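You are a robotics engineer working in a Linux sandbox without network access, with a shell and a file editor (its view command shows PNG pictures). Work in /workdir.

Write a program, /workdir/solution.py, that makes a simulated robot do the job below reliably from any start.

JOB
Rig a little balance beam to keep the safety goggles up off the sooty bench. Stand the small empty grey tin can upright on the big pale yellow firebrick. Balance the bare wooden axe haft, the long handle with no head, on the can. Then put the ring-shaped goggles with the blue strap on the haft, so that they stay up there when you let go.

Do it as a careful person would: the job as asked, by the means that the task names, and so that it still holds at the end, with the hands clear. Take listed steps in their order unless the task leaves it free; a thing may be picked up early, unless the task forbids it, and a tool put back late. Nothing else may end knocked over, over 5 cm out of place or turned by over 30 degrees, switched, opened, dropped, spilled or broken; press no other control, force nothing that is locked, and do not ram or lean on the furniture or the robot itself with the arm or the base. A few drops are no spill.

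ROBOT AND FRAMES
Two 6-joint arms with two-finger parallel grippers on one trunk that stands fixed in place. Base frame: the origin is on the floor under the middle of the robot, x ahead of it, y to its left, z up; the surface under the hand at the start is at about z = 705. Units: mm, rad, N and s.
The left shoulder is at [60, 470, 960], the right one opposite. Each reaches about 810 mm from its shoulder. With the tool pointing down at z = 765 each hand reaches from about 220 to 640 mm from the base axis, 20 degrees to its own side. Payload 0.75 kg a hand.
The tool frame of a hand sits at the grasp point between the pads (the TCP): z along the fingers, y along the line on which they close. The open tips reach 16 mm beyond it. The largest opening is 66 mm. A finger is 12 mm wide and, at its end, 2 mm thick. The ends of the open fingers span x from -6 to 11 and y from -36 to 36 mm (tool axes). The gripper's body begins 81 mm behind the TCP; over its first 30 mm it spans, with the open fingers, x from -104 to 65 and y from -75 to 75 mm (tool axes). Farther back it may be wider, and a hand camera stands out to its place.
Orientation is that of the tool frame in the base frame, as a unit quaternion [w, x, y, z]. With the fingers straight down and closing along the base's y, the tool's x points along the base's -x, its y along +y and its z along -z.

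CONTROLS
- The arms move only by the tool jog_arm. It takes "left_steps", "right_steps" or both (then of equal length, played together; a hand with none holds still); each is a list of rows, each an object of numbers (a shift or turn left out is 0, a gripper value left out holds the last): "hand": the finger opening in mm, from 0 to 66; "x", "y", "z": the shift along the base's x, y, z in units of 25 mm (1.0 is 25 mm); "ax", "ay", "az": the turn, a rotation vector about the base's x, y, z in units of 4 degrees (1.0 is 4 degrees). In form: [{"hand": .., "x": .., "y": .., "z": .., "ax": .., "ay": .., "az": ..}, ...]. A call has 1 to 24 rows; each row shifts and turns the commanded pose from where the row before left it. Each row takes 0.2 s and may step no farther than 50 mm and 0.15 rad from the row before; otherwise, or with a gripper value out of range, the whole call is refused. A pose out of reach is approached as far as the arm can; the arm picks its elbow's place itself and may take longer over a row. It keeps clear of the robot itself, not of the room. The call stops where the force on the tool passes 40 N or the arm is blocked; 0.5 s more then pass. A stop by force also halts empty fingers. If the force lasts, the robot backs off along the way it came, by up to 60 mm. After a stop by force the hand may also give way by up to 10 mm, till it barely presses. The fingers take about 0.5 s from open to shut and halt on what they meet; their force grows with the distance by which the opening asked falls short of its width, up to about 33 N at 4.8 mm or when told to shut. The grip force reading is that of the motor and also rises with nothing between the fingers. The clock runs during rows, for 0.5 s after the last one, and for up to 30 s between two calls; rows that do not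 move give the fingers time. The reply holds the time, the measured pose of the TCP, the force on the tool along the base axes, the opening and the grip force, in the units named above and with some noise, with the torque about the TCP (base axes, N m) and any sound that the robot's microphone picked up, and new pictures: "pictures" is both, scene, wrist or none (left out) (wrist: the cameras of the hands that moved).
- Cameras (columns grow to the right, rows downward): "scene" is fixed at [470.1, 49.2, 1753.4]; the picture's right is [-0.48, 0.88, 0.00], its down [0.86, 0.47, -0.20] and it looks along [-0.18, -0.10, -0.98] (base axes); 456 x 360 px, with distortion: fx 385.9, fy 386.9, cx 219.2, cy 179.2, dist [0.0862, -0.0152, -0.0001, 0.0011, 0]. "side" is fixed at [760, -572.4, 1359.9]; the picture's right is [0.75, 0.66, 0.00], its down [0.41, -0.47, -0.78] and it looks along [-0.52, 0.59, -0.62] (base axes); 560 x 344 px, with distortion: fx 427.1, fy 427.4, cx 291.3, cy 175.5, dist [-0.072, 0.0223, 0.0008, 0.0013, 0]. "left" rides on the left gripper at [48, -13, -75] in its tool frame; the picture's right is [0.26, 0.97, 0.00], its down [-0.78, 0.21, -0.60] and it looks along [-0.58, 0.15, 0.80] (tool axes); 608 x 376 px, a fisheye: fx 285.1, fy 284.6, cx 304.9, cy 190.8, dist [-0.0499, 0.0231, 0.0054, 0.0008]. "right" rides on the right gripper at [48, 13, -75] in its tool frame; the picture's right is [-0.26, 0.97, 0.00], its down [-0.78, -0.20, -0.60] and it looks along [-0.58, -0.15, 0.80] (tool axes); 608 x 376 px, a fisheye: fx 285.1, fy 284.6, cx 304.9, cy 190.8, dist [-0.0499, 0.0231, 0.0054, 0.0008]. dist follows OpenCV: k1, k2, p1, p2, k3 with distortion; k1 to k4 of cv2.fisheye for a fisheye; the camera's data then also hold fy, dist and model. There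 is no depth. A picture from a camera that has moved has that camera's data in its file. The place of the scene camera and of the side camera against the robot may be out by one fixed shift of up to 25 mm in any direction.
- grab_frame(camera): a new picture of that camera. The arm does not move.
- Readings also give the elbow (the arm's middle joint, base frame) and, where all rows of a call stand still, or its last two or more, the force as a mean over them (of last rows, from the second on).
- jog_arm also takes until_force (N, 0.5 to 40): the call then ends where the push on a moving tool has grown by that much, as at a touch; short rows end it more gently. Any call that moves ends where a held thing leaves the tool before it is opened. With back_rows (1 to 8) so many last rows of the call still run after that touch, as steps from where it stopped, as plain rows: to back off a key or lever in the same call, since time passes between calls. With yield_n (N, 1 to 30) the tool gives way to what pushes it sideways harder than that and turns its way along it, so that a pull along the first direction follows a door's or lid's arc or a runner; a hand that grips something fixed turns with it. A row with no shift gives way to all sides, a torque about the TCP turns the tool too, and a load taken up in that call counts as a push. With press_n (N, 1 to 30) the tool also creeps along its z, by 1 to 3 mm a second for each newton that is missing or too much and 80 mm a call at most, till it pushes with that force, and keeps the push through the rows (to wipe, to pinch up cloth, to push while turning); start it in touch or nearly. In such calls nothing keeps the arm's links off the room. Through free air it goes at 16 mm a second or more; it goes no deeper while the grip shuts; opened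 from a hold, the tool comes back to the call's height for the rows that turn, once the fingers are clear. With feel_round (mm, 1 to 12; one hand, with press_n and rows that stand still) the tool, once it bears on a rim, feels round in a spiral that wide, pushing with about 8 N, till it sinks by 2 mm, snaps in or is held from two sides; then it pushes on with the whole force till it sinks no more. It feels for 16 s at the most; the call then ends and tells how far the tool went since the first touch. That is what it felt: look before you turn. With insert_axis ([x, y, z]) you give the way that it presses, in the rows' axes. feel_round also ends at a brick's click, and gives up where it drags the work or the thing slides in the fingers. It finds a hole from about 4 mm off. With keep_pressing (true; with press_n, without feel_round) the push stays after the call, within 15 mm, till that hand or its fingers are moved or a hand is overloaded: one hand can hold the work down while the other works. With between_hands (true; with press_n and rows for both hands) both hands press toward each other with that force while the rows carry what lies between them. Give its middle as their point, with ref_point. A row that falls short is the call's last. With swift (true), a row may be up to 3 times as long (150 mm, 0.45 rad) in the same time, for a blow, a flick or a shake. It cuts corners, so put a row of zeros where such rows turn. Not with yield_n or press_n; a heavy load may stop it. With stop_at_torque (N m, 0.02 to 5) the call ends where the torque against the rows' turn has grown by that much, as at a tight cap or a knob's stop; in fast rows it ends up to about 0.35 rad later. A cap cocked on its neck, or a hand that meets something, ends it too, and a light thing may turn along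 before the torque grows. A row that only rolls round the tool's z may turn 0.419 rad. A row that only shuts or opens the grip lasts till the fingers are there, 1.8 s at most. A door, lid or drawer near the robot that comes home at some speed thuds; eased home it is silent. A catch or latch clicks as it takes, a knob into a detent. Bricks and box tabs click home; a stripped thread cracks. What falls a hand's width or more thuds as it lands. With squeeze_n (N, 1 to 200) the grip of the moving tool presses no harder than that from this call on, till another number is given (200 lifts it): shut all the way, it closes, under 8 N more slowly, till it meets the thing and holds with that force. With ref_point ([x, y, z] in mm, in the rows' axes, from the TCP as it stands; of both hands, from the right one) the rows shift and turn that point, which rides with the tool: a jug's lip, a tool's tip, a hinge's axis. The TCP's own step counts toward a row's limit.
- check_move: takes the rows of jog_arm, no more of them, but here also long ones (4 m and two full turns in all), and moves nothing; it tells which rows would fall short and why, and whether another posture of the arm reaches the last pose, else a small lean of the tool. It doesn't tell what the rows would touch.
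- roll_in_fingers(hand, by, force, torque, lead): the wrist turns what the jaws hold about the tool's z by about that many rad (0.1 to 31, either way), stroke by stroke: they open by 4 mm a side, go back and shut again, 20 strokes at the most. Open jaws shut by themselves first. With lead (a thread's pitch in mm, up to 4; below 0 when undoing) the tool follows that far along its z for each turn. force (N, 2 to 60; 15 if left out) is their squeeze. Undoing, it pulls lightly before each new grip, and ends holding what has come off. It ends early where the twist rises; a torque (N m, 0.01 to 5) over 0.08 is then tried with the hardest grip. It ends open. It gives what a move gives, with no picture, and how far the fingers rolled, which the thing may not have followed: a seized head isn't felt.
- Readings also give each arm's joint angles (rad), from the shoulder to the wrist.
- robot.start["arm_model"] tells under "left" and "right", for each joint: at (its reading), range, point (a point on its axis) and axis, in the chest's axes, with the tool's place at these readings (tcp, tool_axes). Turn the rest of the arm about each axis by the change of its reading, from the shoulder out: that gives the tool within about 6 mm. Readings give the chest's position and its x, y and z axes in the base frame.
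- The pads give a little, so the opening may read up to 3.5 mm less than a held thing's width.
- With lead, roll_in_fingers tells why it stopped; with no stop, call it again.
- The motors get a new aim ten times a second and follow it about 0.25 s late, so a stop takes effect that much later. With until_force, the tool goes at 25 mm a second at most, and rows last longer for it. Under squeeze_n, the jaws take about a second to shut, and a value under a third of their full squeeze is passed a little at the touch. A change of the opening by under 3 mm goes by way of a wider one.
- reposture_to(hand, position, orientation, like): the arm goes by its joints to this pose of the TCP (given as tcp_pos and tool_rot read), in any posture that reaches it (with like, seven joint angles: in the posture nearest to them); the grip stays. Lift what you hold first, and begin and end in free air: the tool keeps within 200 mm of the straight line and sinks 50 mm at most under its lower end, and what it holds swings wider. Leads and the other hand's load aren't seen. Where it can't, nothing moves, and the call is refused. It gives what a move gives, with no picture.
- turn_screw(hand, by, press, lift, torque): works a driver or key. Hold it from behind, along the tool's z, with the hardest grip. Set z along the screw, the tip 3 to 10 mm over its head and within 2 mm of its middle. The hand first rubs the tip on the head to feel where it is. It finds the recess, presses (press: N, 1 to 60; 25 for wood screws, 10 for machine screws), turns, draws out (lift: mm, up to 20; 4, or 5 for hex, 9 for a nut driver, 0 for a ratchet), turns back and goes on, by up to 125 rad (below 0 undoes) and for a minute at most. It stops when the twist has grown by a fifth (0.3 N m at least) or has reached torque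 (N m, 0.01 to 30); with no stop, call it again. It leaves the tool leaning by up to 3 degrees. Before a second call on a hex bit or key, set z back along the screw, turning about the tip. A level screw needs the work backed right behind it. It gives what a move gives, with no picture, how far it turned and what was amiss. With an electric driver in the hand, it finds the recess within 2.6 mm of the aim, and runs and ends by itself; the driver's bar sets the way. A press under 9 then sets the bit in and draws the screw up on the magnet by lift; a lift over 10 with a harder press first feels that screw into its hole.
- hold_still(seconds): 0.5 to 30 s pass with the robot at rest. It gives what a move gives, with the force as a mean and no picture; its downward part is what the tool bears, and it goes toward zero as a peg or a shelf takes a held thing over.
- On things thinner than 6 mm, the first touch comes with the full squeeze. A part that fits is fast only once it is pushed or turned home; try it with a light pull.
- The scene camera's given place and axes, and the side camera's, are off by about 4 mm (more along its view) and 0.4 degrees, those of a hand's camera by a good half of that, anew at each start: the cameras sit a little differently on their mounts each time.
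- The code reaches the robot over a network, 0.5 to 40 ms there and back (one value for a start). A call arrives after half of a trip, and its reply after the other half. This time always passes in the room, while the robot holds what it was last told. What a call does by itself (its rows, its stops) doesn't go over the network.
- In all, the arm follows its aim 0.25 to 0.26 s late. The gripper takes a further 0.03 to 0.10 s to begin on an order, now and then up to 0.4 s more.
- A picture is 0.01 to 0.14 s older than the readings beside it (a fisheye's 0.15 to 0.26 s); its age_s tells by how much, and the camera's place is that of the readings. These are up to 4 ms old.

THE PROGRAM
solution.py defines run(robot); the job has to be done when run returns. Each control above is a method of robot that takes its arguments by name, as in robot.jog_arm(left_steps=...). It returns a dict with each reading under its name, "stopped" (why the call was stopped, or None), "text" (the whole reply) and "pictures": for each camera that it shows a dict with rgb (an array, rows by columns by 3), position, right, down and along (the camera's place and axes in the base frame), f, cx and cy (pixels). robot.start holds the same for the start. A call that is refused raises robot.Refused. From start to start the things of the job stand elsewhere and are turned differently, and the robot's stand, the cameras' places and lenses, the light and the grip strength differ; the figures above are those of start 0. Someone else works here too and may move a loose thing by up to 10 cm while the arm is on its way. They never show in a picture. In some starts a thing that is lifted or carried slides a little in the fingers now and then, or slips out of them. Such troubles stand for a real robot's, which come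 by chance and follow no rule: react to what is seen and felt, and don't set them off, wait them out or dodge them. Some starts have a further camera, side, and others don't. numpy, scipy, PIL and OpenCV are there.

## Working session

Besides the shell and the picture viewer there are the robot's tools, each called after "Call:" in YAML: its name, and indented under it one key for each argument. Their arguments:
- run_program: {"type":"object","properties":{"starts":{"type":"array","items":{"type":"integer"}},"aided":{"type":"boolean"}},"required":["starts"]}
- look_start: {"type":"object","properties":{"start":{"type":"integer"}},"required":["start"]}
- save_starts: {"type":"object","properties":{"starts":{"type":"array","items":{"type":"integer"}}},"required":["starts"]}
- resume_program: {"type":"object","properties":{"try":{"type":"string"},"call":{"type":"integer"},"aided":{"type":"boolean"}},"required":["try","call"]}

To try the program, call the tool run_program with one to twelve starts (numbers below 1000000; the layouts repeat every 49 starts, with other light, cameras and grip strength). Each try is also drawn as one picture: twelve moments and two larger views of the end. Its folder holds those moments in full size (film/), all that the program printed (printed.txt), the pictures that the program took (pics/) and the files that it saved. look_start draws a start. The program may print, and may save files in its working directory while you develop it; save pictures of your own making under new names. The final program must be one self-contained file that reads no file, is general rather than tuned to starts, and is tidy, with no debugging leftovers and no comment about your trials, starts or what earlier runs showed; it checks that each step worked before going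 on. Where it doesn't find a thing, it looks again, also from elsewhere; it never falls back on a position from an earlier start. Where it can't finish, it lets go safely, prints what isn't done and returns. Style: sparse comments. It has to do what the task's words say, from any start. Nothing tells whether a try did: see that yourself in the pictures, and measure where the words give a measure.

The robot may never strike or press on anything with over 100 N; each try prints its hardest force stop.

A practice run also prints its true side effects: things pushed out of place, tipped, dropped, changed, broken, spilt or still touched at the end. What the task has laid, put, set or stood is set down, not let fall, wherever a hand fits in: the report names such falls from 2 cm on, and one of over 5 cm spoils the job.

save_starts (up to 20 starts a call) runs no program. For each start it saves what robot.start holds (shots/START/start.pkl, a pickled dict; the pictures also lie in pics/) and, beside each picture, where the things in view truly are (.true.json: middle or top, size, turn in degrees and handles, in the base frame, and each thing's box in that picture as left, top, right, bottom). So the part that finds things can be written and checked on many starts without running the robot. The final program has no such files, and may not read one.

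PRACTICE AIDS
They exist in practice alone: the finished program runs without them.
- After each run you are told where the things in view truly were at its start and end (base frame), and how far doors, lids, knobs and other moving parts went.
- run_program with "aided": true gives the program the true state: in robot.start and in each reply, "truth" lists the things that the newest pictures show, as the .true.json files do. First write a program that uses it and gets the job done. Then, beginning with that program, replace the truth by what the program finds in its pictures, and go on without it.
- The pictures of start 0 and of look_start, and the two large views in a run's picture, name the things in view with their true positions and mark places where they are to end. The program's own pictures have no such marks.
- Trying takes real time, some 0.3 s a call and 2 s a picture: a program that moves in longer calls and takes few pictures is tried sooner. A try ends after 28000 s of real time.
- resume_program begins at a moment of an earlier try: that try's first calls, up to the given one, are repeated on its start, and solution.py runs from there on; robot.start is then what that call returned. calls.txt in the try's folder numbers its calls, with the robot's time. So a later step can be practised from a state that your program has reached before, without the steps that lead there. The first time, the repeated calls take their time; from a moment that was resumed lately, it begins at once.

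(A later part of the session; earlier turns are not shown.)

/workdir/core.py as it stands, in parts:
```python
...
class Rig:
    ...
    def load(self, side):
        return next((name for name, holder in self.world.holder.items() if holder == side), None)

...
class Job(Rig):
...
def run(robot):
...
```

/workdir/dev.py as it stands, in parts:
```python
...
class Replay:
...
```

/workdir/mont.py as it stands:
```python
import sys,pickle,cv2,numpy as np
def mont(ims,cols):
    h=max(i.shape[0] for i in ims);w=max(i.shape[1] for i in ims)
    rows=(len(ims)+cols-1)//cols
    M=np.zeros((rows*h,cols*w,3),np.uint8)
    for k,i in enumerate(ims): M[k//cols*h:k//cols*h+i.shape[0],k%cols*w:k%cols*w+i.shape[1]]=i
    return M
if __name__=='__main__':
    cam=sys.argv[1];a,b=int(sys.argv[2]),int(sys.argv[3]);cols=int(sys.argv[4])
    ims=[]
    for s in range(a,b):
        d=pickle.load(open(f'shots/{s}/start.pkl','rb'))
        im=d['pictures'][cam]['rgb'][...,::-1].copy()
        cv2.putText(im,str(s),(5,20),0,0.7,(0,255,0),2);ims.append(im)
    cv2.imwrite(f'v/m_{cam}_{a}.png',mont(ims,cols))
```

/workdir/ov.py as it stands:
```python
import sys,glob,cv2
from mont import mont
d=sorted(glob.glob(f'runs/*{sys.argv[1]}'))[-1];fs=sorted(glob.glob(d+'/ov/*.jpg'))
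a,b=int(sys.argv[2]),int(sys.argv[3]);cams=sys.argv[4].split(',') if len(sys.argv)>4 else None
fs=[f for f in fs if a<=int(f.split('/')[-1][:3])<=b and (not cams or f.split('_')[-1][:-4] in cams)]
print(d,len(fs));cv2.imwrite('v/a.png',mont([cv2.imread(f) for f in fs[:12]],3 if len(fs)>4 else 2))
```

Call:
run_program:
  starts: [0,7,9,14,47,23]
  aided: true

```text
start 0: the program ran to its end; ended at 361 s after 232 calls; force stops 0; side effects: water can tipped; water can was dropped, not set down; picture: runs/012_start0/film.png
truly, at the start (base frame, mm): tin water can middle [393.0, -308.0, 765.0], turned -74.0 degrees; yellow firebrick middle [486.0, -65.0, 737.0], turned -76.0 degrees; hickory axe haft middle [347.0, 172.0, 716.0], turned 95.0 degrees; safety goggles middle [506.0, 234.0, 742.0], turned -88.0 degrees
truly, at the end (base frame, mm): tin water can middle [-649.0, -1773.0, 45.0], turned -101.0 degrees; yellow firebrick middle [486.0, -65.0, 737.0], turned -76.0 degrees; hickory axe haft middle [347.0, 172.0, 716.0], turned 95.0 degrees; safety goggles middle [506.0, 234.0, 742.0], turned -88.0 degrees; vice jaw middle [202.0, 690.0, 775.0], slid to 0.0 (shut 0.0, open 80.0); outside callipers middle [428.0, 618.0, 709.0], turned 90.0 degrees; beeswax tin middle [380.0, -670.0, 716.0], turned -90.0 degrees; calliper leg middle [450.0, 586.0, 707.0], turned to 0.0 degrees (shut 0.0, open 60.0); vice screw bar middle [127.0, 690.0, 751.0], turned to 0.0 degrees (shut 0.0, open 200.0)
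truly, parts that move: vice jaw slides from 0 (shut) to 80 (open) mm: 0 at the start, 0 to 0 on the way, 0 at the end; calliper leg turns from 0 (shut) to 60 (open) degrees: 0 at the start, 0 to 0 on the way, 0 at the end; vice screw bar turns from 0 (shut) to 200 (open) degrees: 0 at the start, 0 to 0 on the way, 0 at the end
n is not where it was
Trouble: the can is not where it was
Trouble: the can is not where it was
Trouble: the can is not where it was
Trouble: the can is not where it was
Trouble: the can is not where it was
Trouble: the can is not where it was
Trouble: the can is not where it was
Not done: the can is not on the brick.
Not done: the haft is not on the can.
Not done: the goggles is not on the haft.

start 7: the program ran to its end; ended at 667 s after 403 calls; force stops 0; side effects: none; picture: runs/012_start7/film.png
truly, at the start (base frame, mm): tin water can middle [474.0, -337.0, 765.0], turned -2.0 degrees; yellow firebrick middle [494.0, -61.0, 737.0], turned 95.0 degrees; hickory axe haft middle [310.0, -235.0, 716.0], turned -90.0 degrees; safety goggles middle [481.0, 223.0, 742.0], turned -62.0 degrees; centre punch middle [635.0, 50.0, 711.0], turned 0.0 degrees; forge door middle [735.0, -600.0, 887.0], turned to 0.0 degrees (shut 0.0, open 100.0); round hot punch middle [680.0, 15.0, 714.0], turned 0.0 degrees; beeswax tin middle [380.0, -620.0, 716.0], turned -90.0 degrees; cross-pein hammer middle [665.0, 340.0, 721.0], turned -90.0 degrees
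truly, at the end (base frame, mm): tin water can middle [490.0, -61.0, 829.0], turned 68.0 degrees; yellow firebrick middle [494.0, -61.0, 737.0], turned 95.0 degrees; hickory axe haft middle [491.0, -63.0, 899.0], turned -118.0 degrees; safety goggles middle [289.0, 211.0, 724.0], turned -141.0 degrees; beeswax tin middle [380.0, -620.0, 716.0], turned -90.0 degrees; vice jaw middle [202.0, 740.0, 775.0], slid to 0.0 (shut 0.0, open 80.0); outside callipers middle [428.0, 668.0, 709.0], turned 90.0 degrees; calliper leg middle [450.0, 636.0, 707.0], turned to 0.0 degrees (shut 0.0, open 60.0)
truly, parts that move: forge door turns from 0 (shut) to 100 (open) degrees: 0 at the start, 0 to 0 on the way, 0 at the end; vice jaw slides from 0 (shut) to 80 (open) mm: 0 at the start, 0 to 0 on the way, 0 at the end; calliper leg turns from 0 (shut) to 60 (open) degrees: 0 at the start, 0 to 0 on the way, 0 at the end
e goggles is not where it was
Trouble: the goggles is not where it was
Trouble: the goggles is not where it was
Trouble: the goggles is not where it was
Trouble: the goggles is not where it was
Trouble: the goggles is not where it was
Trouble: the goggles is not where it was
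Trouble: the goggles is not where it was
Trouble: the goggles is not where it was
Not done: the goggles is not on the haft.

start 9: the program ran to its end; ended at 604 s after 391 calls; force stops 0; side effects: none; picture: runs/012_start9/film.png
truly, at the start (base frame, mm): tin water can middle [436.0, -363.0, 765.0], turned -137.0 degrees; yellow firebrick middle [518.0, -18.0, 737.0], turned -93.0 degrees; hickory axe haft middle [372.0, 251.0, 716.0], turned 91.0 degrees; safety goggles middle [502.0, 241.0, 742.0], turned -8.0 degrees; centre punch middle [635.0, 50.0, 711.0], turned 0.0 degrees; cross-pein hammer middle [665.0, 340.0, 721.0], turned -90.0 degrees; round hot punch middle [680.0, 15.0, 714.0], turned 0.0 degrees
truly, at the end (base frame, mm): tin water can middle [520.0, 11.0, 829.0], turned -169.0 degrees; yellow firebrick middle [518.0, -18.0, 737.0], turned -93.0 degrees; hickory axe haft middle [523.0, 12.0, 899.0], turned -74.0 degrees; safety goggles middle [522.0, 19.0, 937.0], turned -164.0 degrees; vice jaw middle [202.0, 740.0, 775.0], slid to 0.0 (shut 0.0, open 80.0); beeswax tin middle [380.0, -620.0, 716.0], turned -90.0 degrees; outside callipers middle [428.0, 668.0, 709.0], turned 90.0 degrees; calliper leg middle [450.0, 636.0, 707.0], turned to 0.0 degrees (shut 0.0, open 60.0)
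truly, parts that move: vice jaw slides from 0 (shut) to 80 (open) mm: 0 at the start, 0 to 0 on the way, 0 at the end; calliper leg turns from 0 (shut) to 60 (open) degrees: 0 at the start, 0 to 0 on the way, 0 at the end; forge door turns from 0 (shut) to 100 (open) degrees: 0 at the start, 0 to 0 on the way, 0 at the end; vice screw bar turns from 0 (shut) to 200 (open) degrees: 0 at the start, 0 to 0 on the way, 0 at the end
Trouble: the haft has moved
Trouble: the haft has moved
Trouble: the haft has moved
Trouble: the haft has moved
Trouble: the can slipped out of the fingers
Trouble: the haft slipped out of the fingers
Trouble: the haft slipped out of the fingers
Trouble: the haft slipped out of the fingers

start 14: the program ran to its end; ended at 939 s after 736 calls; force stops 0; side effects: goggles on the floor; goggles was dropped, not set down; picture: runs/012_start14/film.png
truly, at the start (base frame, mm): tin water can middle [512.0, -270.0, 765.0], turned 97.0 degrees; yellow firebrick middle [490.0, -46.0, 737.0], turned -107.0 degrees; hickory axe haft middle [355.0, -262.0, 716.0], turned -92.0 degrees; safety goggles middle [487.0, 278.0, 742.0], turned 64.0 degrees; lid middle [755.0, -310.0, 781.0], turned -90.0 degrees; forge door middle [735.0, -600.0, 887.0], turned to 0.0 degrees (shut 0.0, open 100.0); centre punch middle [635.0, 50.0, 711.0], turned 0.0 degrees; beeswax tin middle [380.0, -620.0, 716.0], turned -90.0 degrees; ball-pein hammer middle [650.0, -267.0, 717.0], turned 90.0 degrees; borax tub middle [755.0, -310.0, 744.0], turned -90.0 degrees; round hot punch middle [680.0, 15.0, 714.0], turned 0.0 degrees; bottom fuller middle [750.0, -200.0, 749.0], turned -90.0 degrees; cross-pein hammer middle [665.0, 340.0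, 721.0], turned -90.0 degrees
truly, at the end (base frame, mm): tin water can middle [488.0, -48.0, 829.0], turned 40.0 degrees; yellow firebrick middle [490.0, -46.0, 737.0], turned -107.0 degrees; hickory axe haft middle [489.0, -49.0, 899.0], turned -110.0 degrees; safety goggles middle [276.0, 210.0, 19.0], turned 80.0 degrees; beeswax tin middle [380.0, -620.0, 716.0], turned -90.0 degrees; vice jaw middle [202.0, 740.0, 775.0], slid to 0.0 (shut 0.0, open 80.0); outside callipers middle [428.0, 668.0, 709.0], turned 90.0 degrees; calliper leg middle [450.0, 636.0, 707.0], turned to 0.0 degrees (shut 0.0, open 60.0)
truly, parts that move: forge door turns from 0 (shut) to 100 (open) degrees: 0 at the start, 0 to 0 on the way, 0 at the end; vice jaw slides from 0 (shut) to 80 (open) mm: 0 at the start, 0 to 0 on the way, 0 at the end; calliper leg turns from 0 (shut) to 60 (open) degrees: 0 at the start, 0 to 0 on the way, 0 at the end; vice screw bar turns from 0 (shut) to 200 (open) degrees: 0 at the start, 0 to 0 on the way, 0 at the end
gles is not found
Trouble: the goggles is not found
Trouble: the goggles is not found
Trouble: the goggles is not found
Trouble: the goggles is not found
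Trouble: the goggles is not found
Trouble: the goggles is not found
Trouble: the goggles is not found
Trouble: the goggles is not found
Trouble: the goggles is not found
Trouble: the goggles is not found
Not done: the goggles is not on the haft.

start 47: the program ran to its end; ended at 485 s after 324 calls; force stops 0; side effects: none; picture: runs/012_start47/film.png
truly, at the start (base frame, mm): tin water can middle [538.0, -340.0, 765.0], turned 80.0 degrees; yellow firebrick middle [539.0, 16.0, 737.0], turned 74.0 degrees; hickory axe haft middle [396.0, 242.0, 716.0], turned 87.0 degrees; safety goggles middle [540.0, 260.0, 742.0], turned 1.0 degrees
truly, at the end (base frame, mm): tin water can middle [530.0, 24.0, 829.0], turned 61.0 degrees; yellow firebrick middle [539.0, 16.0, 737.0], turned 74.0 degrees; hickory axe haft middle [533.0, 23.0, 899.0], turned -52.0 degrees; safety goggles middle [469.0, -312.0, 724.0], turned 20.0 degrees; vice jaw middle [252.0, 740.0, 775.0], slid to 0.0 (shut 0.0, open 80.0); beeswax tin middle [430.0, -620.0, 716.0], turned -90.0 degrees; vice screw bar middle [177.0, 740.0, 751.0], turned to 0.0 degrees (shut 0.0, open 200.0)
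truly, parts that move: vice jaw slides from 0 (shut) to 80 (open) mm: 0 at the start, 0 to 0 on the way, 0 at the end; vice screw bar turns from 0 (shut) to 200 (open) degrees: 0 at the start, 0 to 0 on the way, 0 at the end; forge door turns from 0 (shut) to 100 (open) degrees: 0 at the start, 0 to 0 on the way, 0 at the end; calliper leg turns from 0 (shut) to 60 (open) degrees: 0 at the start, 0 to 0 on the way, 0 at the end
e goggles is not where it was
Trouble: the goggles is not where it was
Trouble: the goggles is not where it was
Trouble: the goggles is not where it was
Trouble: the goggles is not where it was
Trouble: the goggles is not where it was
Trouble: the goggles is not where it was
Trouble: the goggles is not where it was
Trouble: the goggles is not where it was
Not done: the goggles is not on the haft.

start 23: the program ran to its end; ended at 545 s after 359 calls; force stops 0; side effects: none; picture: runs/012_start23/film.png
truly, at the start (base frame, mm): tin water can middle [429.0, -376.0, 765.0], turned -94.0 degrees; yellow firebrick middle [503.0, -95.0, 737.0], turned -102.0 degrees; hickory axe haft middle [337.0, 198.0, 716.0], turned 85.0 degrees; safety goggles middle [499.0, 174.0, 742.0], turned -177.0 degrees
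truly, at the end (base frame, mm): tin water can middle [514.0, -40.0, 829.0], turned -171.0 degrees; yellow firebrick middle [503.0, -95.0, 737.0], turned -102.0 degrees; hickory axe haft middle [523.0, -35.0, 899.0], turned -97.0 degrees; safety goggles middle [519.0, -36.0, 937.0], turned 171.0 degrees; vice jaw middle [202.0, 690.0, 775.0], slid to 0.0 (shut 0.0, open 80.0); outside callipers middle [428.0, 619.0, 709.0], turned 90.0 degrees; calliper leg middle [450.0, 586.0, 707.0], turned to 0.0 degrees (shut 0.0, open 60.0); vice screw bar middle [127.0, 690.0, 751.0], turned to 0.0 degrees (shut 0.0, open 200.0); beeswax tin middle [380.0, -670.0, 716.0], turned -90.0 degrees
truly, parts that move: vice jaw slides from 0 (shut) to 80 (open) mm: 0 at the start, 0 to 0 on the way, 0 at the end; calliper leg turns from 0 (shut) to 60 (open) degrees: 0 at the start, 0 to 0 on the way, 0 at the end; vice screw bar turns from 0 (shut) to 200 (open) degrees: 0 at the start, 0 to 0 on the way, 0 at the end; forge door turns from 0 (shut) to 100 (open) degrees: 0 at the start, 0 to 0 on the way, 0 at the end
```

```bash
cd /workdir; for s in 0 7 9 14 47 23; do echo "#### $s"; grep -nE "^(Trouble|STOP|PLAN|REFIT|Not|Trace)|== (release|find)" runs/012_start$s/out.txt | cut -c1-150 | head -24; done
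```

```text
#### 0
4:  2 == find brick
6:  3 == find can
8:  4 == find haft
10:  5 == find goggles
15:REFIT haft right [57.0, 0.84] [52.0, 0.96]
17:PLAN can c5.0 56.0 right lean 25 at [  6.  43. 107.] op 42 3s
44:Trouble: the can slipped out of the fingers
51: 37 == find can
63:PLAN can c5.4 56.0 left lean 30 at [  6.5 -43.  107. ] op 42 4s
71:Trouble: the can is not where it was
78: 58 == find can
90:PLAN can c5.4 56.0 left lean 30 at [  6.5 -43.  107. ] op 42 4s
98:Trouble: the can is not where it was
105: 79 == find can
117:PLAN can c5.4 56.0 left lean 30 at [  6.5 -43.  107. ] op 42 6s
125:Trouble: the can is not where it was
132:100 == find can
144:PLAN can c5.4 56.0 left lean 30 at [  6.5 -43.  107. ] op 42 7s
152:Trouble: the can is not where it was
159:121 == find can
171:PLAN can c5.4 56.0 left lean 30 at [  6.5 -43.  107. ] op 42 7s
179:Trouble: the can is not where it was
186:142 == find can
202:PLAN can c5.4 56.0 left lean 30 at [  6.5 -43.  107. ] op 42 5s
#### 7
4:  2 == find brick
6:  3 == find can
8:  4 == find haft
10:  5 == find goggles
16:PLAN can c3.3 0.0 right lean 20 at [  5.4  43.  107. ] op 42 4s
63: 53 == release right
75:PLAN goggles c5.0 ASIDE[400. 250. 705.]30 left lean 0 at [  0. -59.  60.] op 66 2s
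115: 98 == release left
129:PLAN haft c2.9 1.05 right lean 25 at [ 0.   0.  21.4] op 56 1s
171:148 == release right
182:REFIT haft right [57.0, 0.52] [48.0, 0.66]
184:PLAN goggles c2.2 1.57 left lean 45 at [  0. -59.  60.] op 66 0s
210:REFIT haft scene [177.0, 0.83] [176.0, 0.95]
221:191 == release left
233:200 == find goggles
239:PLAN goggles c1.9 1.57 left lean 45 at [  0. -59.  60.] op 66 0s
250:Trouble: the goggles is not where it was
259:222 == find goggles
265:PLAN goggles c1.9 1.57 left lean 45 at [  0. -59.  60.] op 66 0s
276:Trouble: the goggles is not where it was
285:244 == find goggles
291:PLAN goggles c1.9 1.57 left lean 45 at [  0. -59.  60.] op 66 0s
302:Trouble: the goggles is not where it was
311:266 == find goggles
#### 9
4:  2 == find brick
6:  3 == find can
8:  4 == find haft
10:  5 == find goggles
16:PLAN can c5.9 28.0 right lean 40 at [  7.5 -43.  110.1] op 42 5s
21:REFIT haft right [76.0, 0.78] [65.0, 0.94]
23:REFIT haft scene [172.0, 0.85] [171.0, 1.0]
27:REFIT haft right [60.0, 0.76] [48.0, 0.96]
29:Trouble: the haft has moved
34:REFIT haft scene [172.0, 0.84] [171.0, 1.0]
39:PLAN can c6.1 28.0 right lean 40 at [  7.5 -43.  110.1] op 42 6s
53:REFIT haft right [64.0, 0.81] [54.0, 0.91]
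55:Trouble: the haft has moved
60:REFIT haft scene [172.0, 0.84] [171.0, 1.0]
65:PLAN can c6.1 28.0 right lean 40 at [  7.5 -43.  110.1] op 42 3s
75:REFIT haft right [66.0, 0.82] [56.0, 0.95]
77:Trouble: the haft has moved
82:REFIT haft scene [172.0, 0.84] [171.0, 1.0]
87:PLAN can c6.0 28.0 right lean 40 at [  7.5 -43.  110.1] op 42 4s
98:REFIT haft right [65.0, 0.78] [55.0, 0.9]
100:Trouble: the haft has moved
105:REFIT haft scene [172.0, 0.84] [171.0, 1.0]
110:PLAN can c6.0 28.0 right lean 40 at [  7.5 -43.  110.1] op 42 4s
140:Trouble: the can slipped out of the fingers
#### 14
4:  2 == find brick
6:  3 == find can
8:  4 == find haft
10:  5 == find goggles
16:PLAN can c3.1 0.0 right lean 20 at [  5.4  43.  107. ] op 42 3s
21:REFIT brick right [55.0, 0.52] [49.0, 0.62]
23:REFIT brick scene [138.0, 0.27] [139.0, 0.99]
63: 52 == release right
75:PLAN haft c3.0 1.18 right lean 25 at [ 0.   0.  21.4] op 56 1s
116: 98 == release right
127:REFIT brick right [53.0, 0.58] [58.0, 0.86]
129:PLAN goggles c2.1 1.57 left lean 40 at [  0. -59.  60.] op 66 0s
173:REFIT haft left [74.0, 0.15] [78.0, 0.97]
175:149 == release left
180:REFIT haft left [71.0, 0.74] [71.0, 0.91]
188:158 == find goggles
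219:Trouble: the goggles is not found
225:192 == find goggles
256:Trouble: the goggles is not found
262:226 == find goggles
293:Trouble: the goggles is not found
299:260 == find goggles
330:Trouble: the goggles is not found
336:294 == find goggles
#### 47
4:  2 == find brick
6:  3 == find can
8:  4 == find haft
10:  5 == find goggles
16:PLAN can c7.0 0.0 right lean 45 at [  7.9 -43.  112.6] op 42 4s
67: 57 == release right
79:PLAN haft c10.3 2.23 left lean 35 at [-15.    0.   21.2] op 56 14s
99:REFIT goggles left [45.0, 0.47] [44.0, 0.65]
103:REFIT goggles scene [180.0, 0.51] [182.0, 0.86]
110:REFIT haft side [203.0, 0.65] [195.0, 0.98]
129:110 == release left
138:REFIT haft side [244.0, 0.81] [242.0, 0.97]
142:PLAN goggles c6.9 1.57 left lean 45 at [-80.  12.  36.] op 40 0s
180:153 == release left
192:162 == find goggles
198:PLAN goggles c4.2 ASIDE[ 400. -330.  705.]60 right lean 0 at [  0. -59.  60.] op 66 0s
206:Trouble: the goggles is not where it was
215:179 == find goggles
221:PLAN goggles c4.2 ASIDE[ 400. -330.  705.]60 right lean 0 at [  0. -59.  60.] op 66 0s
229:Trouble: the goggles is not where it was
238:196 == find goggles
244:PLAN goggles c4.2 ASIDE[ 400. -330.  705.]60 right lean 0 at [  0. -59.  60.] op 66 1s
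252:Trouble: the goggles is not where it was
261:213 == find goggles
#### 23
4:  2 == find brick
6:  3 == find can
8:  4 == find haft
10:  5 == find goggles
16:PLAN can c10.3 56.0 right lean 30 at [  6.5 -43.  107. ] op 42 6s
36:REFIT can right [60.0, 0.64] [72.0, 0.83]
58: 47 == release right
70:PLAN haft c5.4 ASIDE[330.   0. 705.]90 left lean 5 at [ 0.   0.  20.1] op 56 5s
82:REFIT goggles left [63.0, 0.57] [65.0, 0.69]
114: 97 == release left
128:PLAN haft c3.5 1.18 right lean 35 at [ 0.   0.  21.2] op 56 2s
133:REFIT goggles right [62.0, 0.6] [61.0, 0.74]
158:REFIT haft side [87.0, 0.73] [81.0, 0.97]
171:146 == release right
183:PLAN goggles c1.8 -1.57 left lean 45 at [  0. -59.  60.] op 66 0s
215:REFIT haft left [62.0, 0.6] [60.0, 0.74]
221:REFIT haft left [61.0, 0.62] [64.0, 0.79]
227:REFIT haft left [60.0, 0.03] [70.0, 0.86]
229:194 == release left
241:203 == find goggles
247:PLAN goggles c4.0 ASIDE[400. 250. 705.]60 left lean 10 at [  0. -59.  60.] op 66 1s
285:242 == release left
299:PLAN goggles c2.0 -1.57 left lean 45 at [  0. -59.  60.] op 66 0s
339:REFIT haft left [65.0, 0.05] [70.0, 0.86]
```

```bash
cd /workdir; sed -n 30,62p runs/012_start0/out.txt | cut -c1-170; echo; sed -n 205,232p runs/012_start7/out.txt | cut -c1-170;  echo; sed -n 156,187p runs/012_start14/out.txt | cut -c1-170
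```

```text
 21 r n6 to [ 356 -294  813] miss [2.7 0.5 0.9] [ 0.1 -0.6  0.2] F[ 2 -1  7] w41.7 play[ 7 20 11  9  4  8]
 22 r n1 to [ 356 -294  813] miss [-3.5  0.6 -0.9] [-0.2  0.5  0.4] F[-11  -3   2] w41.7 play[ 7 20  9  6  3  5]
 23 r n1 to [ 356 -294  813] miss [0.7 0.8 0.9] [ 0.4  0.1 -0.2] F[3 0 0] w41.7 play[ 6 20  9  4  4  4]
 24   right b95:0.97 c157:0.99 h22:0.57 g66:0.82   b[ 3  1 -1] c[3 0 0]t0/0 h[ 2 14  1]t1/5 g[4 0 0]t0/1
 25 r n1 to [ 356 -293  813] miss [ 0.2 -0.7 -0.1] [-0.3 -0.1  0.1] F[ 8  3 -3] w41.7 play[ 6 20  9  3  5  3]
 25 == fingers right 0
       width 4.4
 27   right b0:0.00 c109:1.00 h0:0.00 g0:0.00   b[ 3  1 -1] c*[ 3 -1  1]t1/1 h[ 2 14  1]t1/5 g[4 0 0]t0/1
 28 r n5 to [ 356 -292  838] miss [-1.1 -0.3 -2.7] [-0.1 -0.1  0. ] F[  0  -2 -11] w4.3 play[ 6 20  9  3  5  3]
 29   right b0:0.00 c106:0.99 h0:0.00 g0:0.00   b[ 3  1 -1] c*[3 0 1]t1/1 h[ 2 14  1]t1/5 g[4 0 0]t0/1
 30   scene b139:1.00 c42:1.00 h192:0.92 g206:0.86   b[ 3  0 -1] c*[3 0 0]t1/1 h[ 2 13  1]t1/5 g[5 0 0]t0/1
 31   side  b152:0.99 c92:0.98 h133:0.92 g199:0.93   b[ 3  0 -1] c*[3 0 0]t1/1 h[ 2 13  1]t1/5 g[5 0 0]t1/1
 31 == set_down can right
 32 r n25 to [437   5 911] miss [ 75.3 291.7   4.6] [-0.8  0.6 -2.7] F[13  6 -4] w0.3 play[ 6 20  9  3  5  3]
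Trouble: the can slipped out of the fingers
 32 == survey
 33 r n15 to [ 300 -480 1080] miss [-1.4  1.4 -3.7] [ 1.4 -0.7 -0.4] F[-11   1 -11] w0.3 play[ 6 20  9  3  5  3]
 34   scene b139:1.00 h191:0.92 g205:0.87   b[ 3  0 -1] h[ 2 13  1]t1/5 g[5 0 0]t1/1
 35   side  b152:0.99 h134:0.95 g199:0.93   b[ 4  0 -1] h[ 2 13  1]t1/5 g[5 0 0]t1/1
 36   left  b103:0.90 h226:0.91 g53:0.93   b[ 4  0 -1] h[ 3 13  1]t1/5 g[5 0 0]t1/1
 37   right b87:0.96 h37:0.92 g30:0.97   b[ 4  1 -1] h[ 3 13  1]t1/5 g[6 1 0]t1/1
 37 == find can
 38   search can in scene: False 
 39   search can in side: False 
 40   search can in left: False 
 41   search can in right: False 
 42 l n3 to [ 330  480 1030] miss [-1.   1.   5.6] [-0.8 -0.4 -0.1] F[-6  1 -1] w66.0 play[ 6 20  8  8  6  8]
 43   search can in left: True  b[ 4  1 -1] c[ 873 2049  720]t0/90 h[ 3 13  1]t1/5 g[6 1 0]t1/1
 44 l n3 to [ 300  480 1080] miss [ 2.7  0.6 -3.9] [0.6 0.5 0.4] F[ 1  0 -8] w66.0 play[ 6 20  8  8  6  8]
 45   scene b139:1.00 c74:0.01 h192:0.92 g206:0.89 MISSING ['can']  b[ 4  1 -1] c[ 879 2081  720]t0/90 h[ 3 13  1]t1/5 g[6 1 0]t1/1
 46   side  b152:0.99 c78:0.00 h134:0.96 g200:0.94 MISSING ['can']  b[ 4  1 -1] c[ 879 2081  720]t0/90 h[ 3 13  1]t1/5 g[6 1 0]t1/1
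 47   left  b41:0.95 c39:0.07 h229:0.90 g38:0.97   b[ 5  1 -1] c[ 879 2081  720]t0/90 h[ 3 13  1]t1/5 g[6 1 0]t1/1
 48   right b90:0.96 c0:0.00 h36:0.95 g29:1.00   b[ 5  1 -1] c[ 879 2081  720]t0/90 h[ 4 13  1]t1/5 g[6 1 0]t1/1

176   scene b109:1.00 c54:0.77 h249:0.78 g72:0.93   b[ 3  4 -1] c[4 4 1]t0/0 h[10 16  3]t1/5 g*[ 1  5 -1]t1/0
177   side  b110:1.00 c72:1.00 h250:0.81 g68:0.84   b[ 4  4 -1] c[4 4 1]t0/0 h[10 16  3]t1/5 g*[ 1  4 -1]t0/0
177 == set_down goggles left
180 l n57 to [525  -2 990] miss [-2.8  2.5  9.1] [-3.2 -1.4  0.3] F[ 4 -4  6] w44.8 play[ 3 21  3  3  2  3]
181   left  b0:0.00 c0:0.00 h70:0.65 g92:0.84   b[ 4  4 -1] c[4 3 1]t0/0 h[ 9 15  3]t1/5 g*[0 4 4]t6/7
REFIT haft scene [177.0, 0.83] [176.0, 0.95]
182   scene b41:1.00 c25:0.64 h176:0.95 g122:0.59   b[ 4  4 -1] c[4 4 1]t0/0 h[3 5 3]t1/5 g*[2 4 4]t6/7
183   side  b110:0.99 c67:1.00 h185:0.80 g164:0.93   b[ 4  5 -1] c[4 4 1]t0/0 h[3 5 3]t1/5 g*[3 3 1]t5/7
184 l n4 to [527   1 968] miss [-1.8  0.   1. ] [-0.2 -0.2 -0.2] F[ 18 -22   0] w44.8 play[ 3 21  3  3  2  3]
185 l n1 to [527   1 968] miss [ 0.9 -0.3 -1. ] [0.3 0.1 0.1] F[ 20 -21   0] w44.8 play[ 3 19  3  3  2  3]
186   left  b0:0.00 c0:0.00 h67:0.69 g92:0.86   b[ 4  5 -1] c[4 4 1]t0/0 h[3 5 3]t1/5 g*[3 3 0]t8/9
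187 l n3 to [526   1 958] miss [ 1.1 -0.7 -5.8] [0.2 0.1 0. ] F[ 4 -3  6] w44.8 play[ 3 19  3  3  2  3]
188 l n1 to [526   1 958] miss [-0.3 -0.2  0.7] [ 0.3 -0.  -0.3] F[-2  1  4] w44.8 play[ 3 18  4  3  2  3]
189   left  b0:0.00 c0:0.00 h64:0.72 g92:0.85   b[ 4  5 -1] c[4 4 1]t0/0 h[3 5 3]t1/5 g*[3 3 0]t8/9
190 l n2 to [526   1 954] miss [-1.2 -0.6 -0.3] [-0.3  0.3 -0.4] F[ 6 -4  7] w44.8 play[ 3 18  4  3  2  3]
191   left  b0:0.00 c0:0.00 h64:0.34 g91:0.88 MISSING ['haft']  b[ 4  5 -1] c[4 4 1]t0/0 h[2 5 3]t1/5 g*[4 3 0]t8/9
191 == release left
191 == fingers left 66 5
       width 65.8
193 l n7 to [512   9 988] miss [-1.9  0.4  0.9] [ 0.1 -0.2 -0.3] F[ 16 -18  -1] w65.8 play[ 3 18  4  3  2  3]
194 l n4 to [ 514    9 1027] miss [0.1 1.2 1.3] [ 0.2  0.  -0.1] F[ -1   1 -10] w65.8 play[ 3 18  4  3  2  3]
195   left  b0:0.00 c0:0.00 h66:0.85 g100:0.07 MISSING ['goggles']  b[ 3  5 -1] c[4 4 1]t0/0 h[3 5 3]t1/5 g[ 179 -244  198]t8/163
195 == survey
196 l n19 to [ 300  480 1080] miss [  1.2  -3.1 -22.7] [ 0.6  1.3 -0.1] F[ 3 -1 -6] w65.8 play[ 3 18  4  3  2  3]
197   scene b50:1.00 c40:0.69 h209:0.94 g187:0.00 MISSING ['goggles']  b[ 3  4 -1] c[4 4 1]t0/0 h[3 5 3]t1/5 g[ 207 -265  215]t8/154
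198   side  b110:0.99 c62:0.96 h193:0.69 g210:0.05 MISSING ['goggles']  b[ 4  4 -1] c[4 4 1]t0/0 h[3 5 3]t1/5 g[ 207 -265  215]t8/154
199   left  b45:0.96 c21:0.95 h0:0.00 g0:0.00   b[ 4  4 -1] c[4 4 1]t0/0 h[3 5 3]t1/5 g[ 207 -265  215]t8/154
200   right b46:0.96 c25:0.96 h48:0.58 g3:0.00   b[ 3  4 -1] c[4 4 1]t0/0 h[3 4 3]t1/5 g[ 207 -265  215]t8/154

130 == set_down goggles left
133 l n54 to [514   7 989] miss [-4.5 -1.3  3.1] [-4.3 -1.4 -0.2] F[ 3 -1  5] w45.2 play[ 7 21  8  5  2  3]
134   left  b0:0.00 c0:0.00 h74:0.96 g72:0.92   b[-1 -3 -1] c[ 0 -4  1]t0/0 h[-1 -4  2]t1/5 g*[ 0 -2  0]t5/6
135   scene b71:0.88 c42:0.98 h115:0.93 g118:0.94   b[-1 -3 -1] c[-1 -3  0]t0/0 h[-1 -4  2]t1/5 g*[ 0 -4  1]t5/6
136   side  b122:1.00 c47:1.00 h166:0.79 g140:0.89   b[-1 -3 -1] c[-1 -3  0]t0/0 h[-1 -4  2]t1/5 g*[ 1 -4  1]t5/6
137 l n6 to [513   8 967] miss [-0.7 -0.4  4.2] [ 0.1  0.1 -0.1] F[ 18 -22  -1] w45.2 play[ 7 21  8  5  2  3]
138 l n1 to [513   8 967] miss [-0.2  1.7 -3.3] [0.4 0.2 0.2] F[ 0 -1 -9] w45.2 play[ 7 21  6  4  2  3]
139 l n1 to [513   8 967] miss [ 0.2 -0.9  0.7] [-0.2 -0.  -0.3] F[ 16 -17   0] w45.2 play[ 7 21  5  3  2  3]
140   left  b7:1.00 c0:0.00 h74:0.95 g74:0.89   b[-1 -3 -1] c[-1 -3  0]t0/0 h[-1 -4  2]t1/5 g*[ 0 -5  0]t8/8
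141 l n3 to [513   8 957] miss [-0.7 -3.3  0.3] [-0.2 -0.2 -0.1] F[ 3 -4  5] w45.2 play[ 7 21  5  3  2  3]
142 l n1 to [513   8 957] miss [ 2.2  2.7 -3.2] [0.4 0.2 0.3] F[-15  17  -2] w45.2 play[ 5 23  5  3  2  3]
143 l n1 to [513   8 957] miss [-1.8 -0.8 -3.1] [ 0.2  0.4 -0.1] F[-5  5  2] w45.2 play[ 4 24  5  3  3  3]
144 l n1 to [513   8 957] miss [ 0.5 -0.3  0.6] [ 0.  -0.1  0.1] F[ 1 -2  4] w45.2 play[ 4 25  5  3  4  3]
145   left  b8:1.00 c0:0.00 h74:0.92 g71:0.77   b[-1 -3 -1] c[-1 -3  0]t0/0 h[-1 -4  2]t1/5 g*[ 2 -4  1]t8/8
146 l n2 to [513   8 953] miss [-0.7  0.2 -1.4] [0.2 0.4 0.3] F[-3  6  4] w45.2 play[ 4 25  5  3  4  3]
147 l n1 to [513   8 953] miss [ 0.3 -0.7 -1.6] [ 0.1 -0.2 -0.4] F[-12  17   0] w45.2 play[ 4 26  4  3  3  3]
148 l n1 to [513   8 953] miss [-0.5 -0.1 -0.4] [-0.1  0.2  0. ] F[ 3 -2  8] w45.2 play[ 4 26  5  3  3  3]
REFIT haft left [74.0, 0.15] [78.0, 0.97]
149   left  b8:0.62 c0:0.00 h78:0.97 g106:0.72   b[-1 -3 -1] c[-2 -3  0]t0/0 h[ -1 -11   1]t1/5 g*[ 0 -3  2]t7/8
149 == release left
149 == fingers left 66 5
       width 66.1
151 l n7 to [501  15 991] miss [0.7 0.6 3.6] [-0.5 -0.6  0.2] F[ 7 -7 -6] w66.1 play[ 4 26  5  3  3  3]
152 l n4 to [ 501   14 1028] miss [-0.7  2.3 -3.3] [ 0.5 -0.   0.1] F[ 2 -2 -8] w66.1 play[ 4 26  5  3  3  3]
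REFIT haft left [71.0, 0.74] [71.0, 0.91]
153   left  b0:0.00 c0:0.00 h72:0.90 g104:0.07 MISSING ['goggles']  b[-1 -3 -1] c[-2 -3  0]t0/0 h[-2 -6  2]t1/5 g[ 354 -241  783]t8/120
153 == survey
154 l n19 to [ 300  480 1080] miss [  0.9  -2.4 -18.6] [ 0.5  1.7 -0.5] F[ 5 -2 -6] w66.1 play[ 4 26  5  3  3  3]
155   scene b81:0.95 c43:0.94 h188:0.94 g193:0.03 MISSING ['goggles']  b[ 0 -3 -1] c[-2 -3  0]t0/0 h[-1 -5  2]t1/5 g[ 217 -259  919]t8/154
156   side  b118:0.99 c46:0.99 h175:0.85 g180:0.03 MISSING ['goggles']  b[-1 -3 -1] c[-1 -3  0]t0/0 h[-1 -4  1]t1/5 g[ 217 -259  919]t8/154
157   left  b38:0.99 c12:1.00 h0:0.00 g0:0.00   b[-1 -3 -1] c[-1 -3  0]t0/0 h[-1 -4  1]t1/5 g[ 217 -259  919]t8/154
158   right b59:0.59 c32:1.00 h36:0.52 g5:0.00   b[-1 -3 -1] c[-1 -3  0]t0/0 h[-1 -4  1]t1/5 g[ 217 -259  919]t8/154
```

```bash
cd /workdir; python ov.py start14 134 153; ls runs/012_start14 runs/012_start14/film | head -40; python - <<'E'
import pickle
L=pickle.load(open('/workdir/runs/012_start14/log.pkl','rb'))
for i in range(140,156):
    n,k,o=L[i];print(i,n,[(t['name'].split()[-1],t['centre'],t['yaw'],t['tilt']) for t in o.get('truth') or [] if t['name'].split()[-1] in('haft','goggles')], o.get('left_grip_width'), [l for l in o.get('text','').split('\n') if 'ound' in l or 'hud' in l])
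E
```

```text
runs/012_start14 7
runs/012_start14:
calls.txt
film
film.png
log.pkl
out.txt
ov
pics
printed.txt
solution.py

runs/012_start14/film:
00_0s.png
01_547s.png
02_675s.png
03_744s.png
04_784s.png
05_812s.png
06_837s.png
07_859s.png
08_884s.png
09_898s.png
10_913s.png
11_939s.png
140 grab_frame [('haft', [488.0, -49.0, 899.0], -113.0, 5), ('goggles', [489.0, -43.0, 951.0], 159.0, 8)] None []
141 jog_arm [('haft', [488.0, -49.0, 899.0], -113.0, 5), ('goggles', [489.0, -41.0, 941.0], 159.0, 8)] 45.2 []
142 jog_arm [('haft', [488.0, -49.0, 899.0], -113.0, 5), ('goggles', [486.0, -47.0, 945.0], 158.0, 8)] 45.2 []
143 jog_arm [('haft', [488.0, -49.0, 899.0], -113.0, 5), ('goggles', [490.0, -43.0, 945.0], 158.0, 8)] 45.2 []
144 jog_arm [('haft', [488.0, -49.0, 899.0], -113.0, 5), ('goggles', [487.0, -44.0, 941.0], 158.0, 8)] 45.2 []
145 grab_frame [('haft', [488.0, -49.0, 899.0], -113.0, 5), ('goggles', [487.0, -44.0, 941.0], 158.0, 8)] None []
146 jog_arm [('haft', [488.0, -49.0, 899.0], -113.0, 5), ('goggles', [488.0, -44.0, 939.0], 158.0, 8)] 45.2 []
147 jog_arm [('haft', [490.0, -50.0, 899.0], -110.0, 5), ('goggles', [488.0, -44.0, 939.0], 159.0, 8)] 45.2 []
148 jog_arm [('haft', [490.0, -50.0, 899.0], -109.0, 5), ('goggles', [488.0, -44.0, 937.0], 158.0, 8)] 45.2 []
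149 grab_frame [('haft', [490.0, -50.0, 899.0], -109.0, 5), ('goggles', [488.0, -45.0, 937.0], 158.0, 8)] None []
150 jog_arm [('haft', [489.0, -49.0, 899.0], -110.0, 5), ('goggles', [464.0, -27.0, 925.0], 161.0, 43)] 66.1 []
151 jog_arm [('haft', [489.0, -49.0, 899.0], -110.0, 5), ('goggles', [459.0, -21.0, 919.0], 169.0, 59)] 66.1 []
152 jog_arm [('haft', [489.0, -49.0, 899.0], -110.0, 5), ('goggles', [159.0, 196.0, 290.0], 42.0, 146)] 66.1 []
153 grab_frame [('haft', [489.0, -49.0, 899.0], -110.0, 5), ('goggles', [139.0, 192.0, 155.0], 37.0, 120)] None []
154 jog_arm [('haft', [489.0, -49.0, 899.0], -110.0, 5), ('goggles', [276.0, 210.0, 19.0], 80.0, 154)] 66.1 ['heard: thud']
155 grab_frame [('haft', [489.0, -49.0, 899.0], -110.0, 5), ('goggles', [276.0, 210.0, 19.0], 80.0, 154)] None []
```

View /workdir/v/a.png

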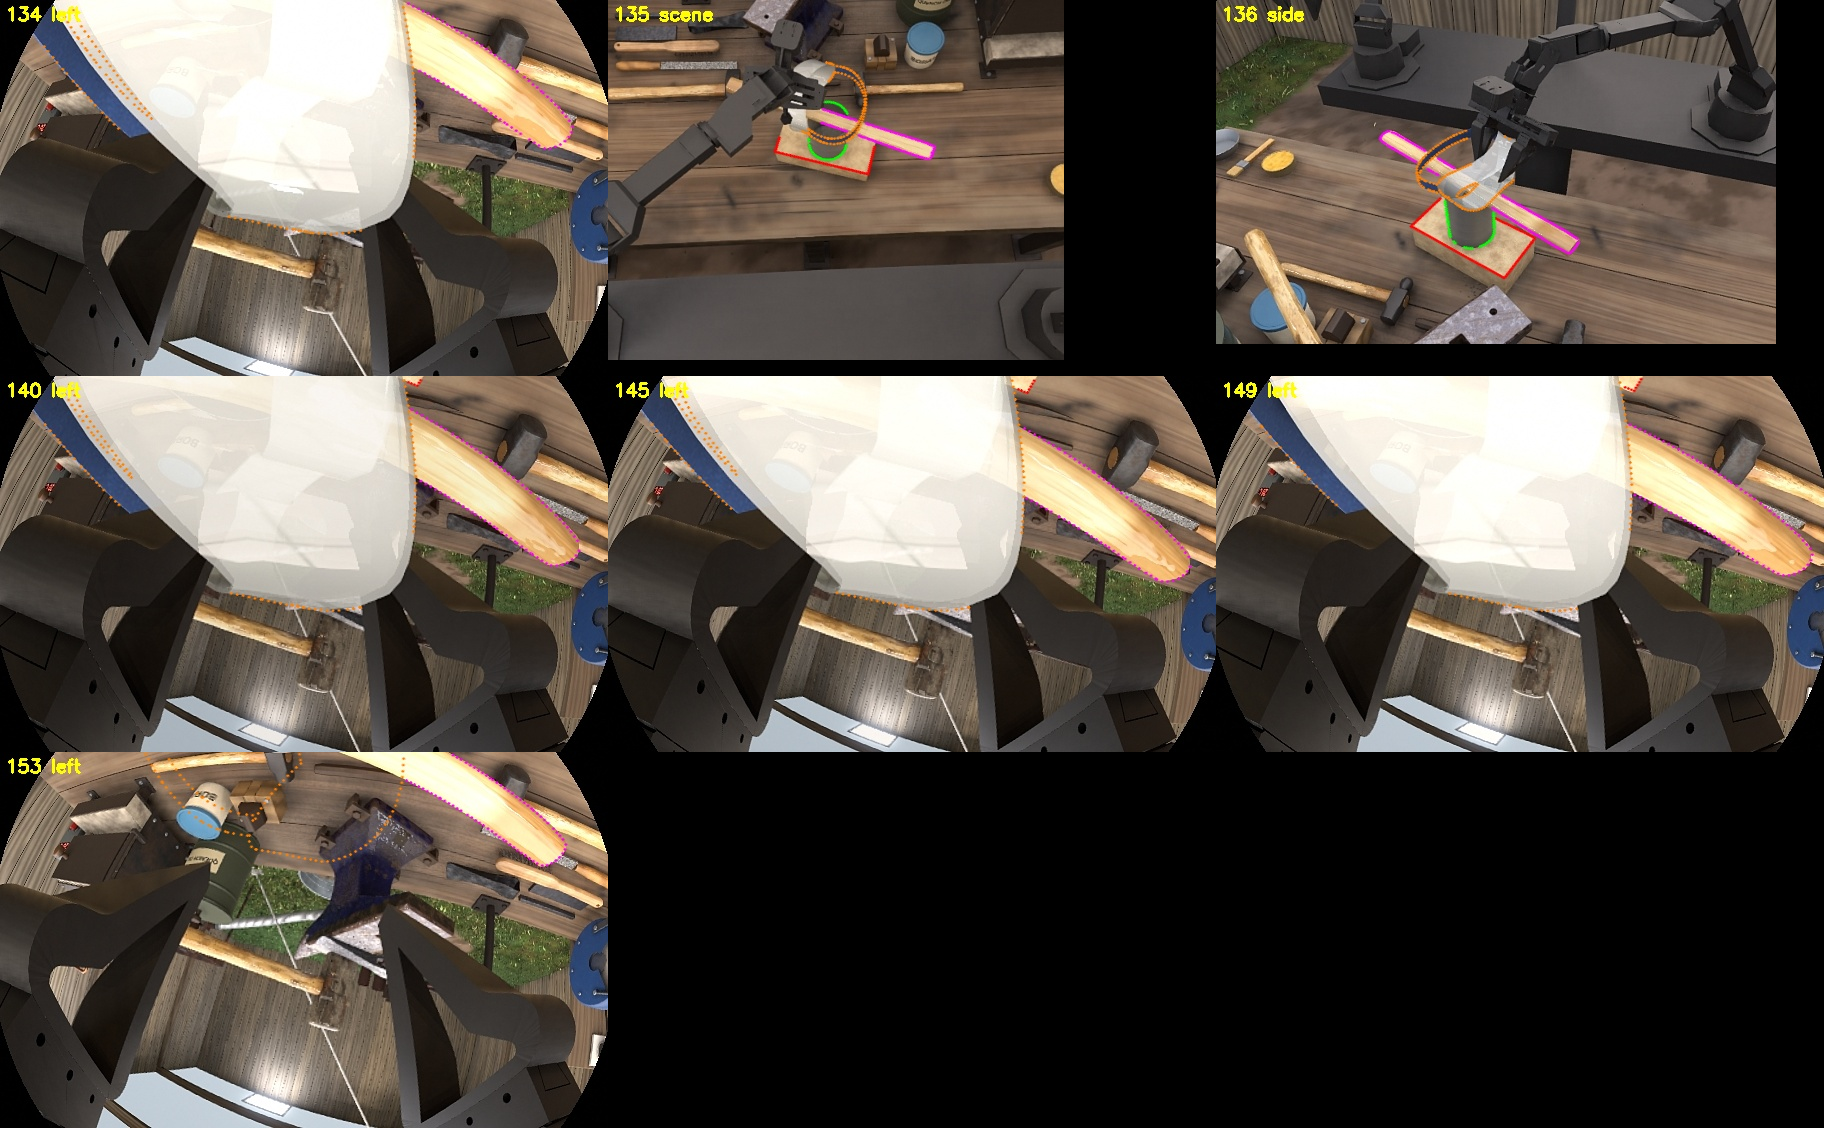

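```bash
cd /workdir; head -5 runs/012_start14/calls.txt | cut -c1-200; sed -n 139,141p runs/012_start14/calls.txt | cut -c1-200
cp core.py runs/core_012.py
cat > snap.py <<'E'
"""python snap.py RUNDIR CALL [corefile]: replay and pickle the job state after that call."""
import sys,pickle,importlib.util,os
import dev
d,n=sys.argv[1],int(sys.argv[2]);f=sys.argv[3] if len(sys.argv)>3 else d+'/core_used.py'
spec=importlib.util.spec_from_file_location('core',f);C=importlib.util.module_from_spec(spec);sys.modules['core']=C;spec.loader.exec_module(C)
R=dev.Replay(d+'/log.pkl');R.log=R.log[:n+1];jobs=[]
init=C.Job.__init__
def i2(J,r): init(J,r);jobs.append(J)
C.Job.__init__=i2
try: C.run(R)
except SystemExit as e: print(e)
J=jobs[0];J.robot=None;os.makedirs('snaps',exist_ok=True)
pickle.dump(J,open(f'snaps/{os.path.basename(d)}_{n}.pkl','wb'))
E
(python snap.py runs/012_start14 140 runs/core_012.py & python snap.py runs/012_start7 186 runs/core_012.py; wait); ls snaps
python - <<'E'
import pickle
for s,a,b in((7,186,196),(23,186,197),(23,280,300),(9,360,391),(47,146,158)):
  L=pickle.load(open(f'/workdir/runs/012_start{s}/log.pkl','rb'));print('##',s)
  for i in range(a,b):
    n,k,o=L[i]
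    if n=='jog_arm': print(i,[(t['centre'],t['yaw'],t['tilt']) for t in o.get('truth') or [] if t['name'].split()[-1] in('haft','goggles')], o.get('left_grip_width'))
E
```

```text
1 4.6 s jog_arm
2 7.0 s jog_arm
3 7.0 s grab_frame
4 8.7 s grab_frame
5 10.0 s grab_frame
139 198.5 s jog_arm
140 198.5 s grab_frame
141 200.4 s jog_arm
replay diverged at 22
replay diverged at 89
012_start14_140.pkl
012_start7_186.pkl
## 7
187 [([491.0, -63.0, 899.0], -121.0, 5), ([492.0, -56.0, 950.0], 150.0, 9)] 44.8
188 [([491.0, -63.0, 899.0], -121.0, 5), ([494.0, -57.0, 943.0], 150.0, 9)] 44.8
190 [([492.0, -63.0, 899.0], -120.0, 5), ([494.0, -56.0, 939.0], 151.0, 9)] 44.8
192 [([491.0, -63.0, 899.0], -118.0, 5), ([465.0, -25.0, 915.0], 156.0, 56)] 65.8
193 [([491.0, -63.0, 899.0], -118.0, 5), ([468.0, -27.0, 920.0], 165.0, 61)] 65.8
194 [([491.0, -63.0, 899.0], -118.0, 5), ([325.0, 190.0, 751.0], -138.0, 168)] 65.8
## 23
186 [([514.0, -33.0, 899.0], -112.0, 4), ([508.0, -33.0, 944.0], 158.0, 9)] 45.0
187 [([514.0, -33.0, 899.0], -112.0, 5), ([507.0, -33.0, 943.0], 157.0, 9)] 45.0
188 [([514.0, -33.0, 899.0], -112.0, 5), ([508.0, -32.0, 944.0], 157.0, 9)] 45.0
190 [([514.0, -33.0, 899.0], -112.0, 5), ([512.0, -35.0, 948.0], 160.0, 9)] 45.0
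191 [([515.0, -34.0, 899.0], -111.0, 3), ([509.0, -36.0, 943.0], 160.0, 9)] 45.0
192 [([519.0, -35.0, 899.0], -105.0, 5), ([511.0, -32.0, 939.0], 160.0, 8)] 45.0
193 [([520.0, -35.0, 899.0], -105.0, 5), ([511.0, -35.0, 940.0], 160.0, 9)] 45.0
195 [([518.0, -35.0, 899.0], -105.0, 5), ([496.0, -29.0, 931.0], 163.0, 25)] 66.1
196 [([518.0, -35.0, 899.0], -105.0, 5), ([481.0, -15.0, 915.0], 178.0, 61)] 66.1
## 23
280 [([518.0, -35.0, 899.0], -105.0, 5), ([520.0, -35.0, 949.0], 167.0, 9)] 45.4
281 [([518.0, -35.0, 899.0], -105.0, 5), ([517.0, -36.0, 954.0], 167.0, 9)] 45.2
283 [([518.0, -35.0, 899.0], -105.0, 5), ([515.0, -34.0, 943.0], 167.0, 9)] 45.2
284 [([518.0, -35.0, 899.0], -105.0, 5), ([517.0, -36.0, 947.0], 167.0, 9)] 45.2
285 [([518.0, -35.0, 899.0], -105.0, 5), ([519.0, -36.0, 944.0], 167.0, 9)] 45.2
286 [([518.0, -35.0, 899.0], -105.0, 5), ([518.0, -36.0, 942.0], 167.0, 9)] 45.2
287 [([518.0, -35.0, 899.0], -105.0, 5), ([518.0, -36.0, 942.0], 167.0, 9)] 45.2
288 [([518.0, -35.0, 899.0], -105.0, 5), ([517.0, -36.0, 943.0], 166.0, 9)] 45.2
290 [([518.0, -35.0, 899.0], -105.0, 3), ([516.0, -37.0, 941.0], 167.0, 9)] 45.2
291 [([521.0, -35.0, 899.0], -101.0, 5), ([516.0, -35.0, 939.0], 166.0, 9)] 45.2
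293 [([520.0, -35.0, 899.0], -101.0, 5), ([502.0, -32.0, 933.0], 168.0, 20)] 65.7
294 [([520.0, -35.0, 899.0], -101.0, 5), ([373.0, 97.0, 807.0], -64.0, 134)] 65.7
295 [([520.0, -35.0, 899.0], -101.0, 5), ([361.0, 374.0, 742.0], 48.0, 1)] 65.7
297 [([520.0, -35.0, 899.0], -101.0, 5), ([361.0, 374.0, 742.0], 48.0, 1)] 65.7
## 9
360 [([521.0, 12.0, 899.0], -75.0, 5), ([506.0, 356.0, 743.0], 56.0, 1)] 44.0
362 [([521.0, 12.0, 899.0], -75.0, 5), ([504.0, 356.0, 764.0], 56.0, 2)] 44.0
366 [([521.0, 12.0, 899.0], -75.0, 5), ([439.0, 358.0, 983.0], 61.0, 8)] 44.8
367 [([521.0, 12.0, 899.0], -75.0, 5), ([464.0, 141.0, 978.0], 139.0, 7)] 44.8
368 [([521.0, 12.0, 899.0], -75.0, 2), ([526.0, 18.0, 953.0], -166.0, 5)] 44.7
372 [([521.0, 12.0, 899.0], -75.0, 5), ([520.0, 20.0, 951.0], -164.0, 8)] 44.6
373 [([521.0, 12.0, 899.0], -75.0, 5), ([519.0, 17.0, 952.0], -165.0, 8)] 44.6
375 [([521.0, 12.0, 899.0], -75.0, 5), ([520.0, 18.0, 943.0], -164.0, 8)] 44.6
377 [([523.0, 12.0, 899.0], -73.0, 2), ([520.0, 19.0, 938.0], -164.0, 8)] 44.6
379 [([523.0, 12.0, 899.0], -74.0, 5), ([522.0, 19.0, 937.0], -164.0, 8)] 65.9
380 [([523.0, 12.0, 899.0], -74.0, 5), ([522.0, 19.0, 937.0], -164.0, 8)] 65.9
381 [([523.0, 12.0, 899.0], -74.0, 5), ([522.0, 19.0, 937.0], -164.0, 8)] 65.9
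383 [([523.0, 12.0, 899.0], -74.0, 5), ([522.0, 19.0, 937.0], -164.0, 8)] 65.9
## 47
147 [([531.0, 22.0, 899.0], -52.0, 5), ([531.0, 19.0, 943.0], 37.0, 7)] 3.3
148 [([531.0, 22.0, 899.0], -52.0, 5), ([531.0, 17.0, 940.0], 36.0, 8)] 3.3
149 [([531.0, 22.0, 899.0], -52.0, 5), ([533.0, 16.0, 941.0], 36.0, 7)] 3.3
151 [([531.0, 22.0, 899.0], -52.0, 5), ([534.0, 17.0, 937.0], 36.0, 8)] 3.3
152 [([530.0, 21.0, 899.0], -52.0, 1), ([532.0, 16.0, 938.0], 36.0, 7)] 3.3
154 [([533.0, 23.0, 899.0], -52.0, 5), ([492.0, -39.0, 853.0], -25.0, 84)] 40.5
155 [([533.0, 23.0, 899.0], -52.0, 5), ([470.0, -293.0, 731.0], 18.0, 151)] 40.5
156 [([533.0, 23.0, 899.0], -52.0, 5), ([469.0, -312.0, 724.0], 20.0, 154)] 40.5
```

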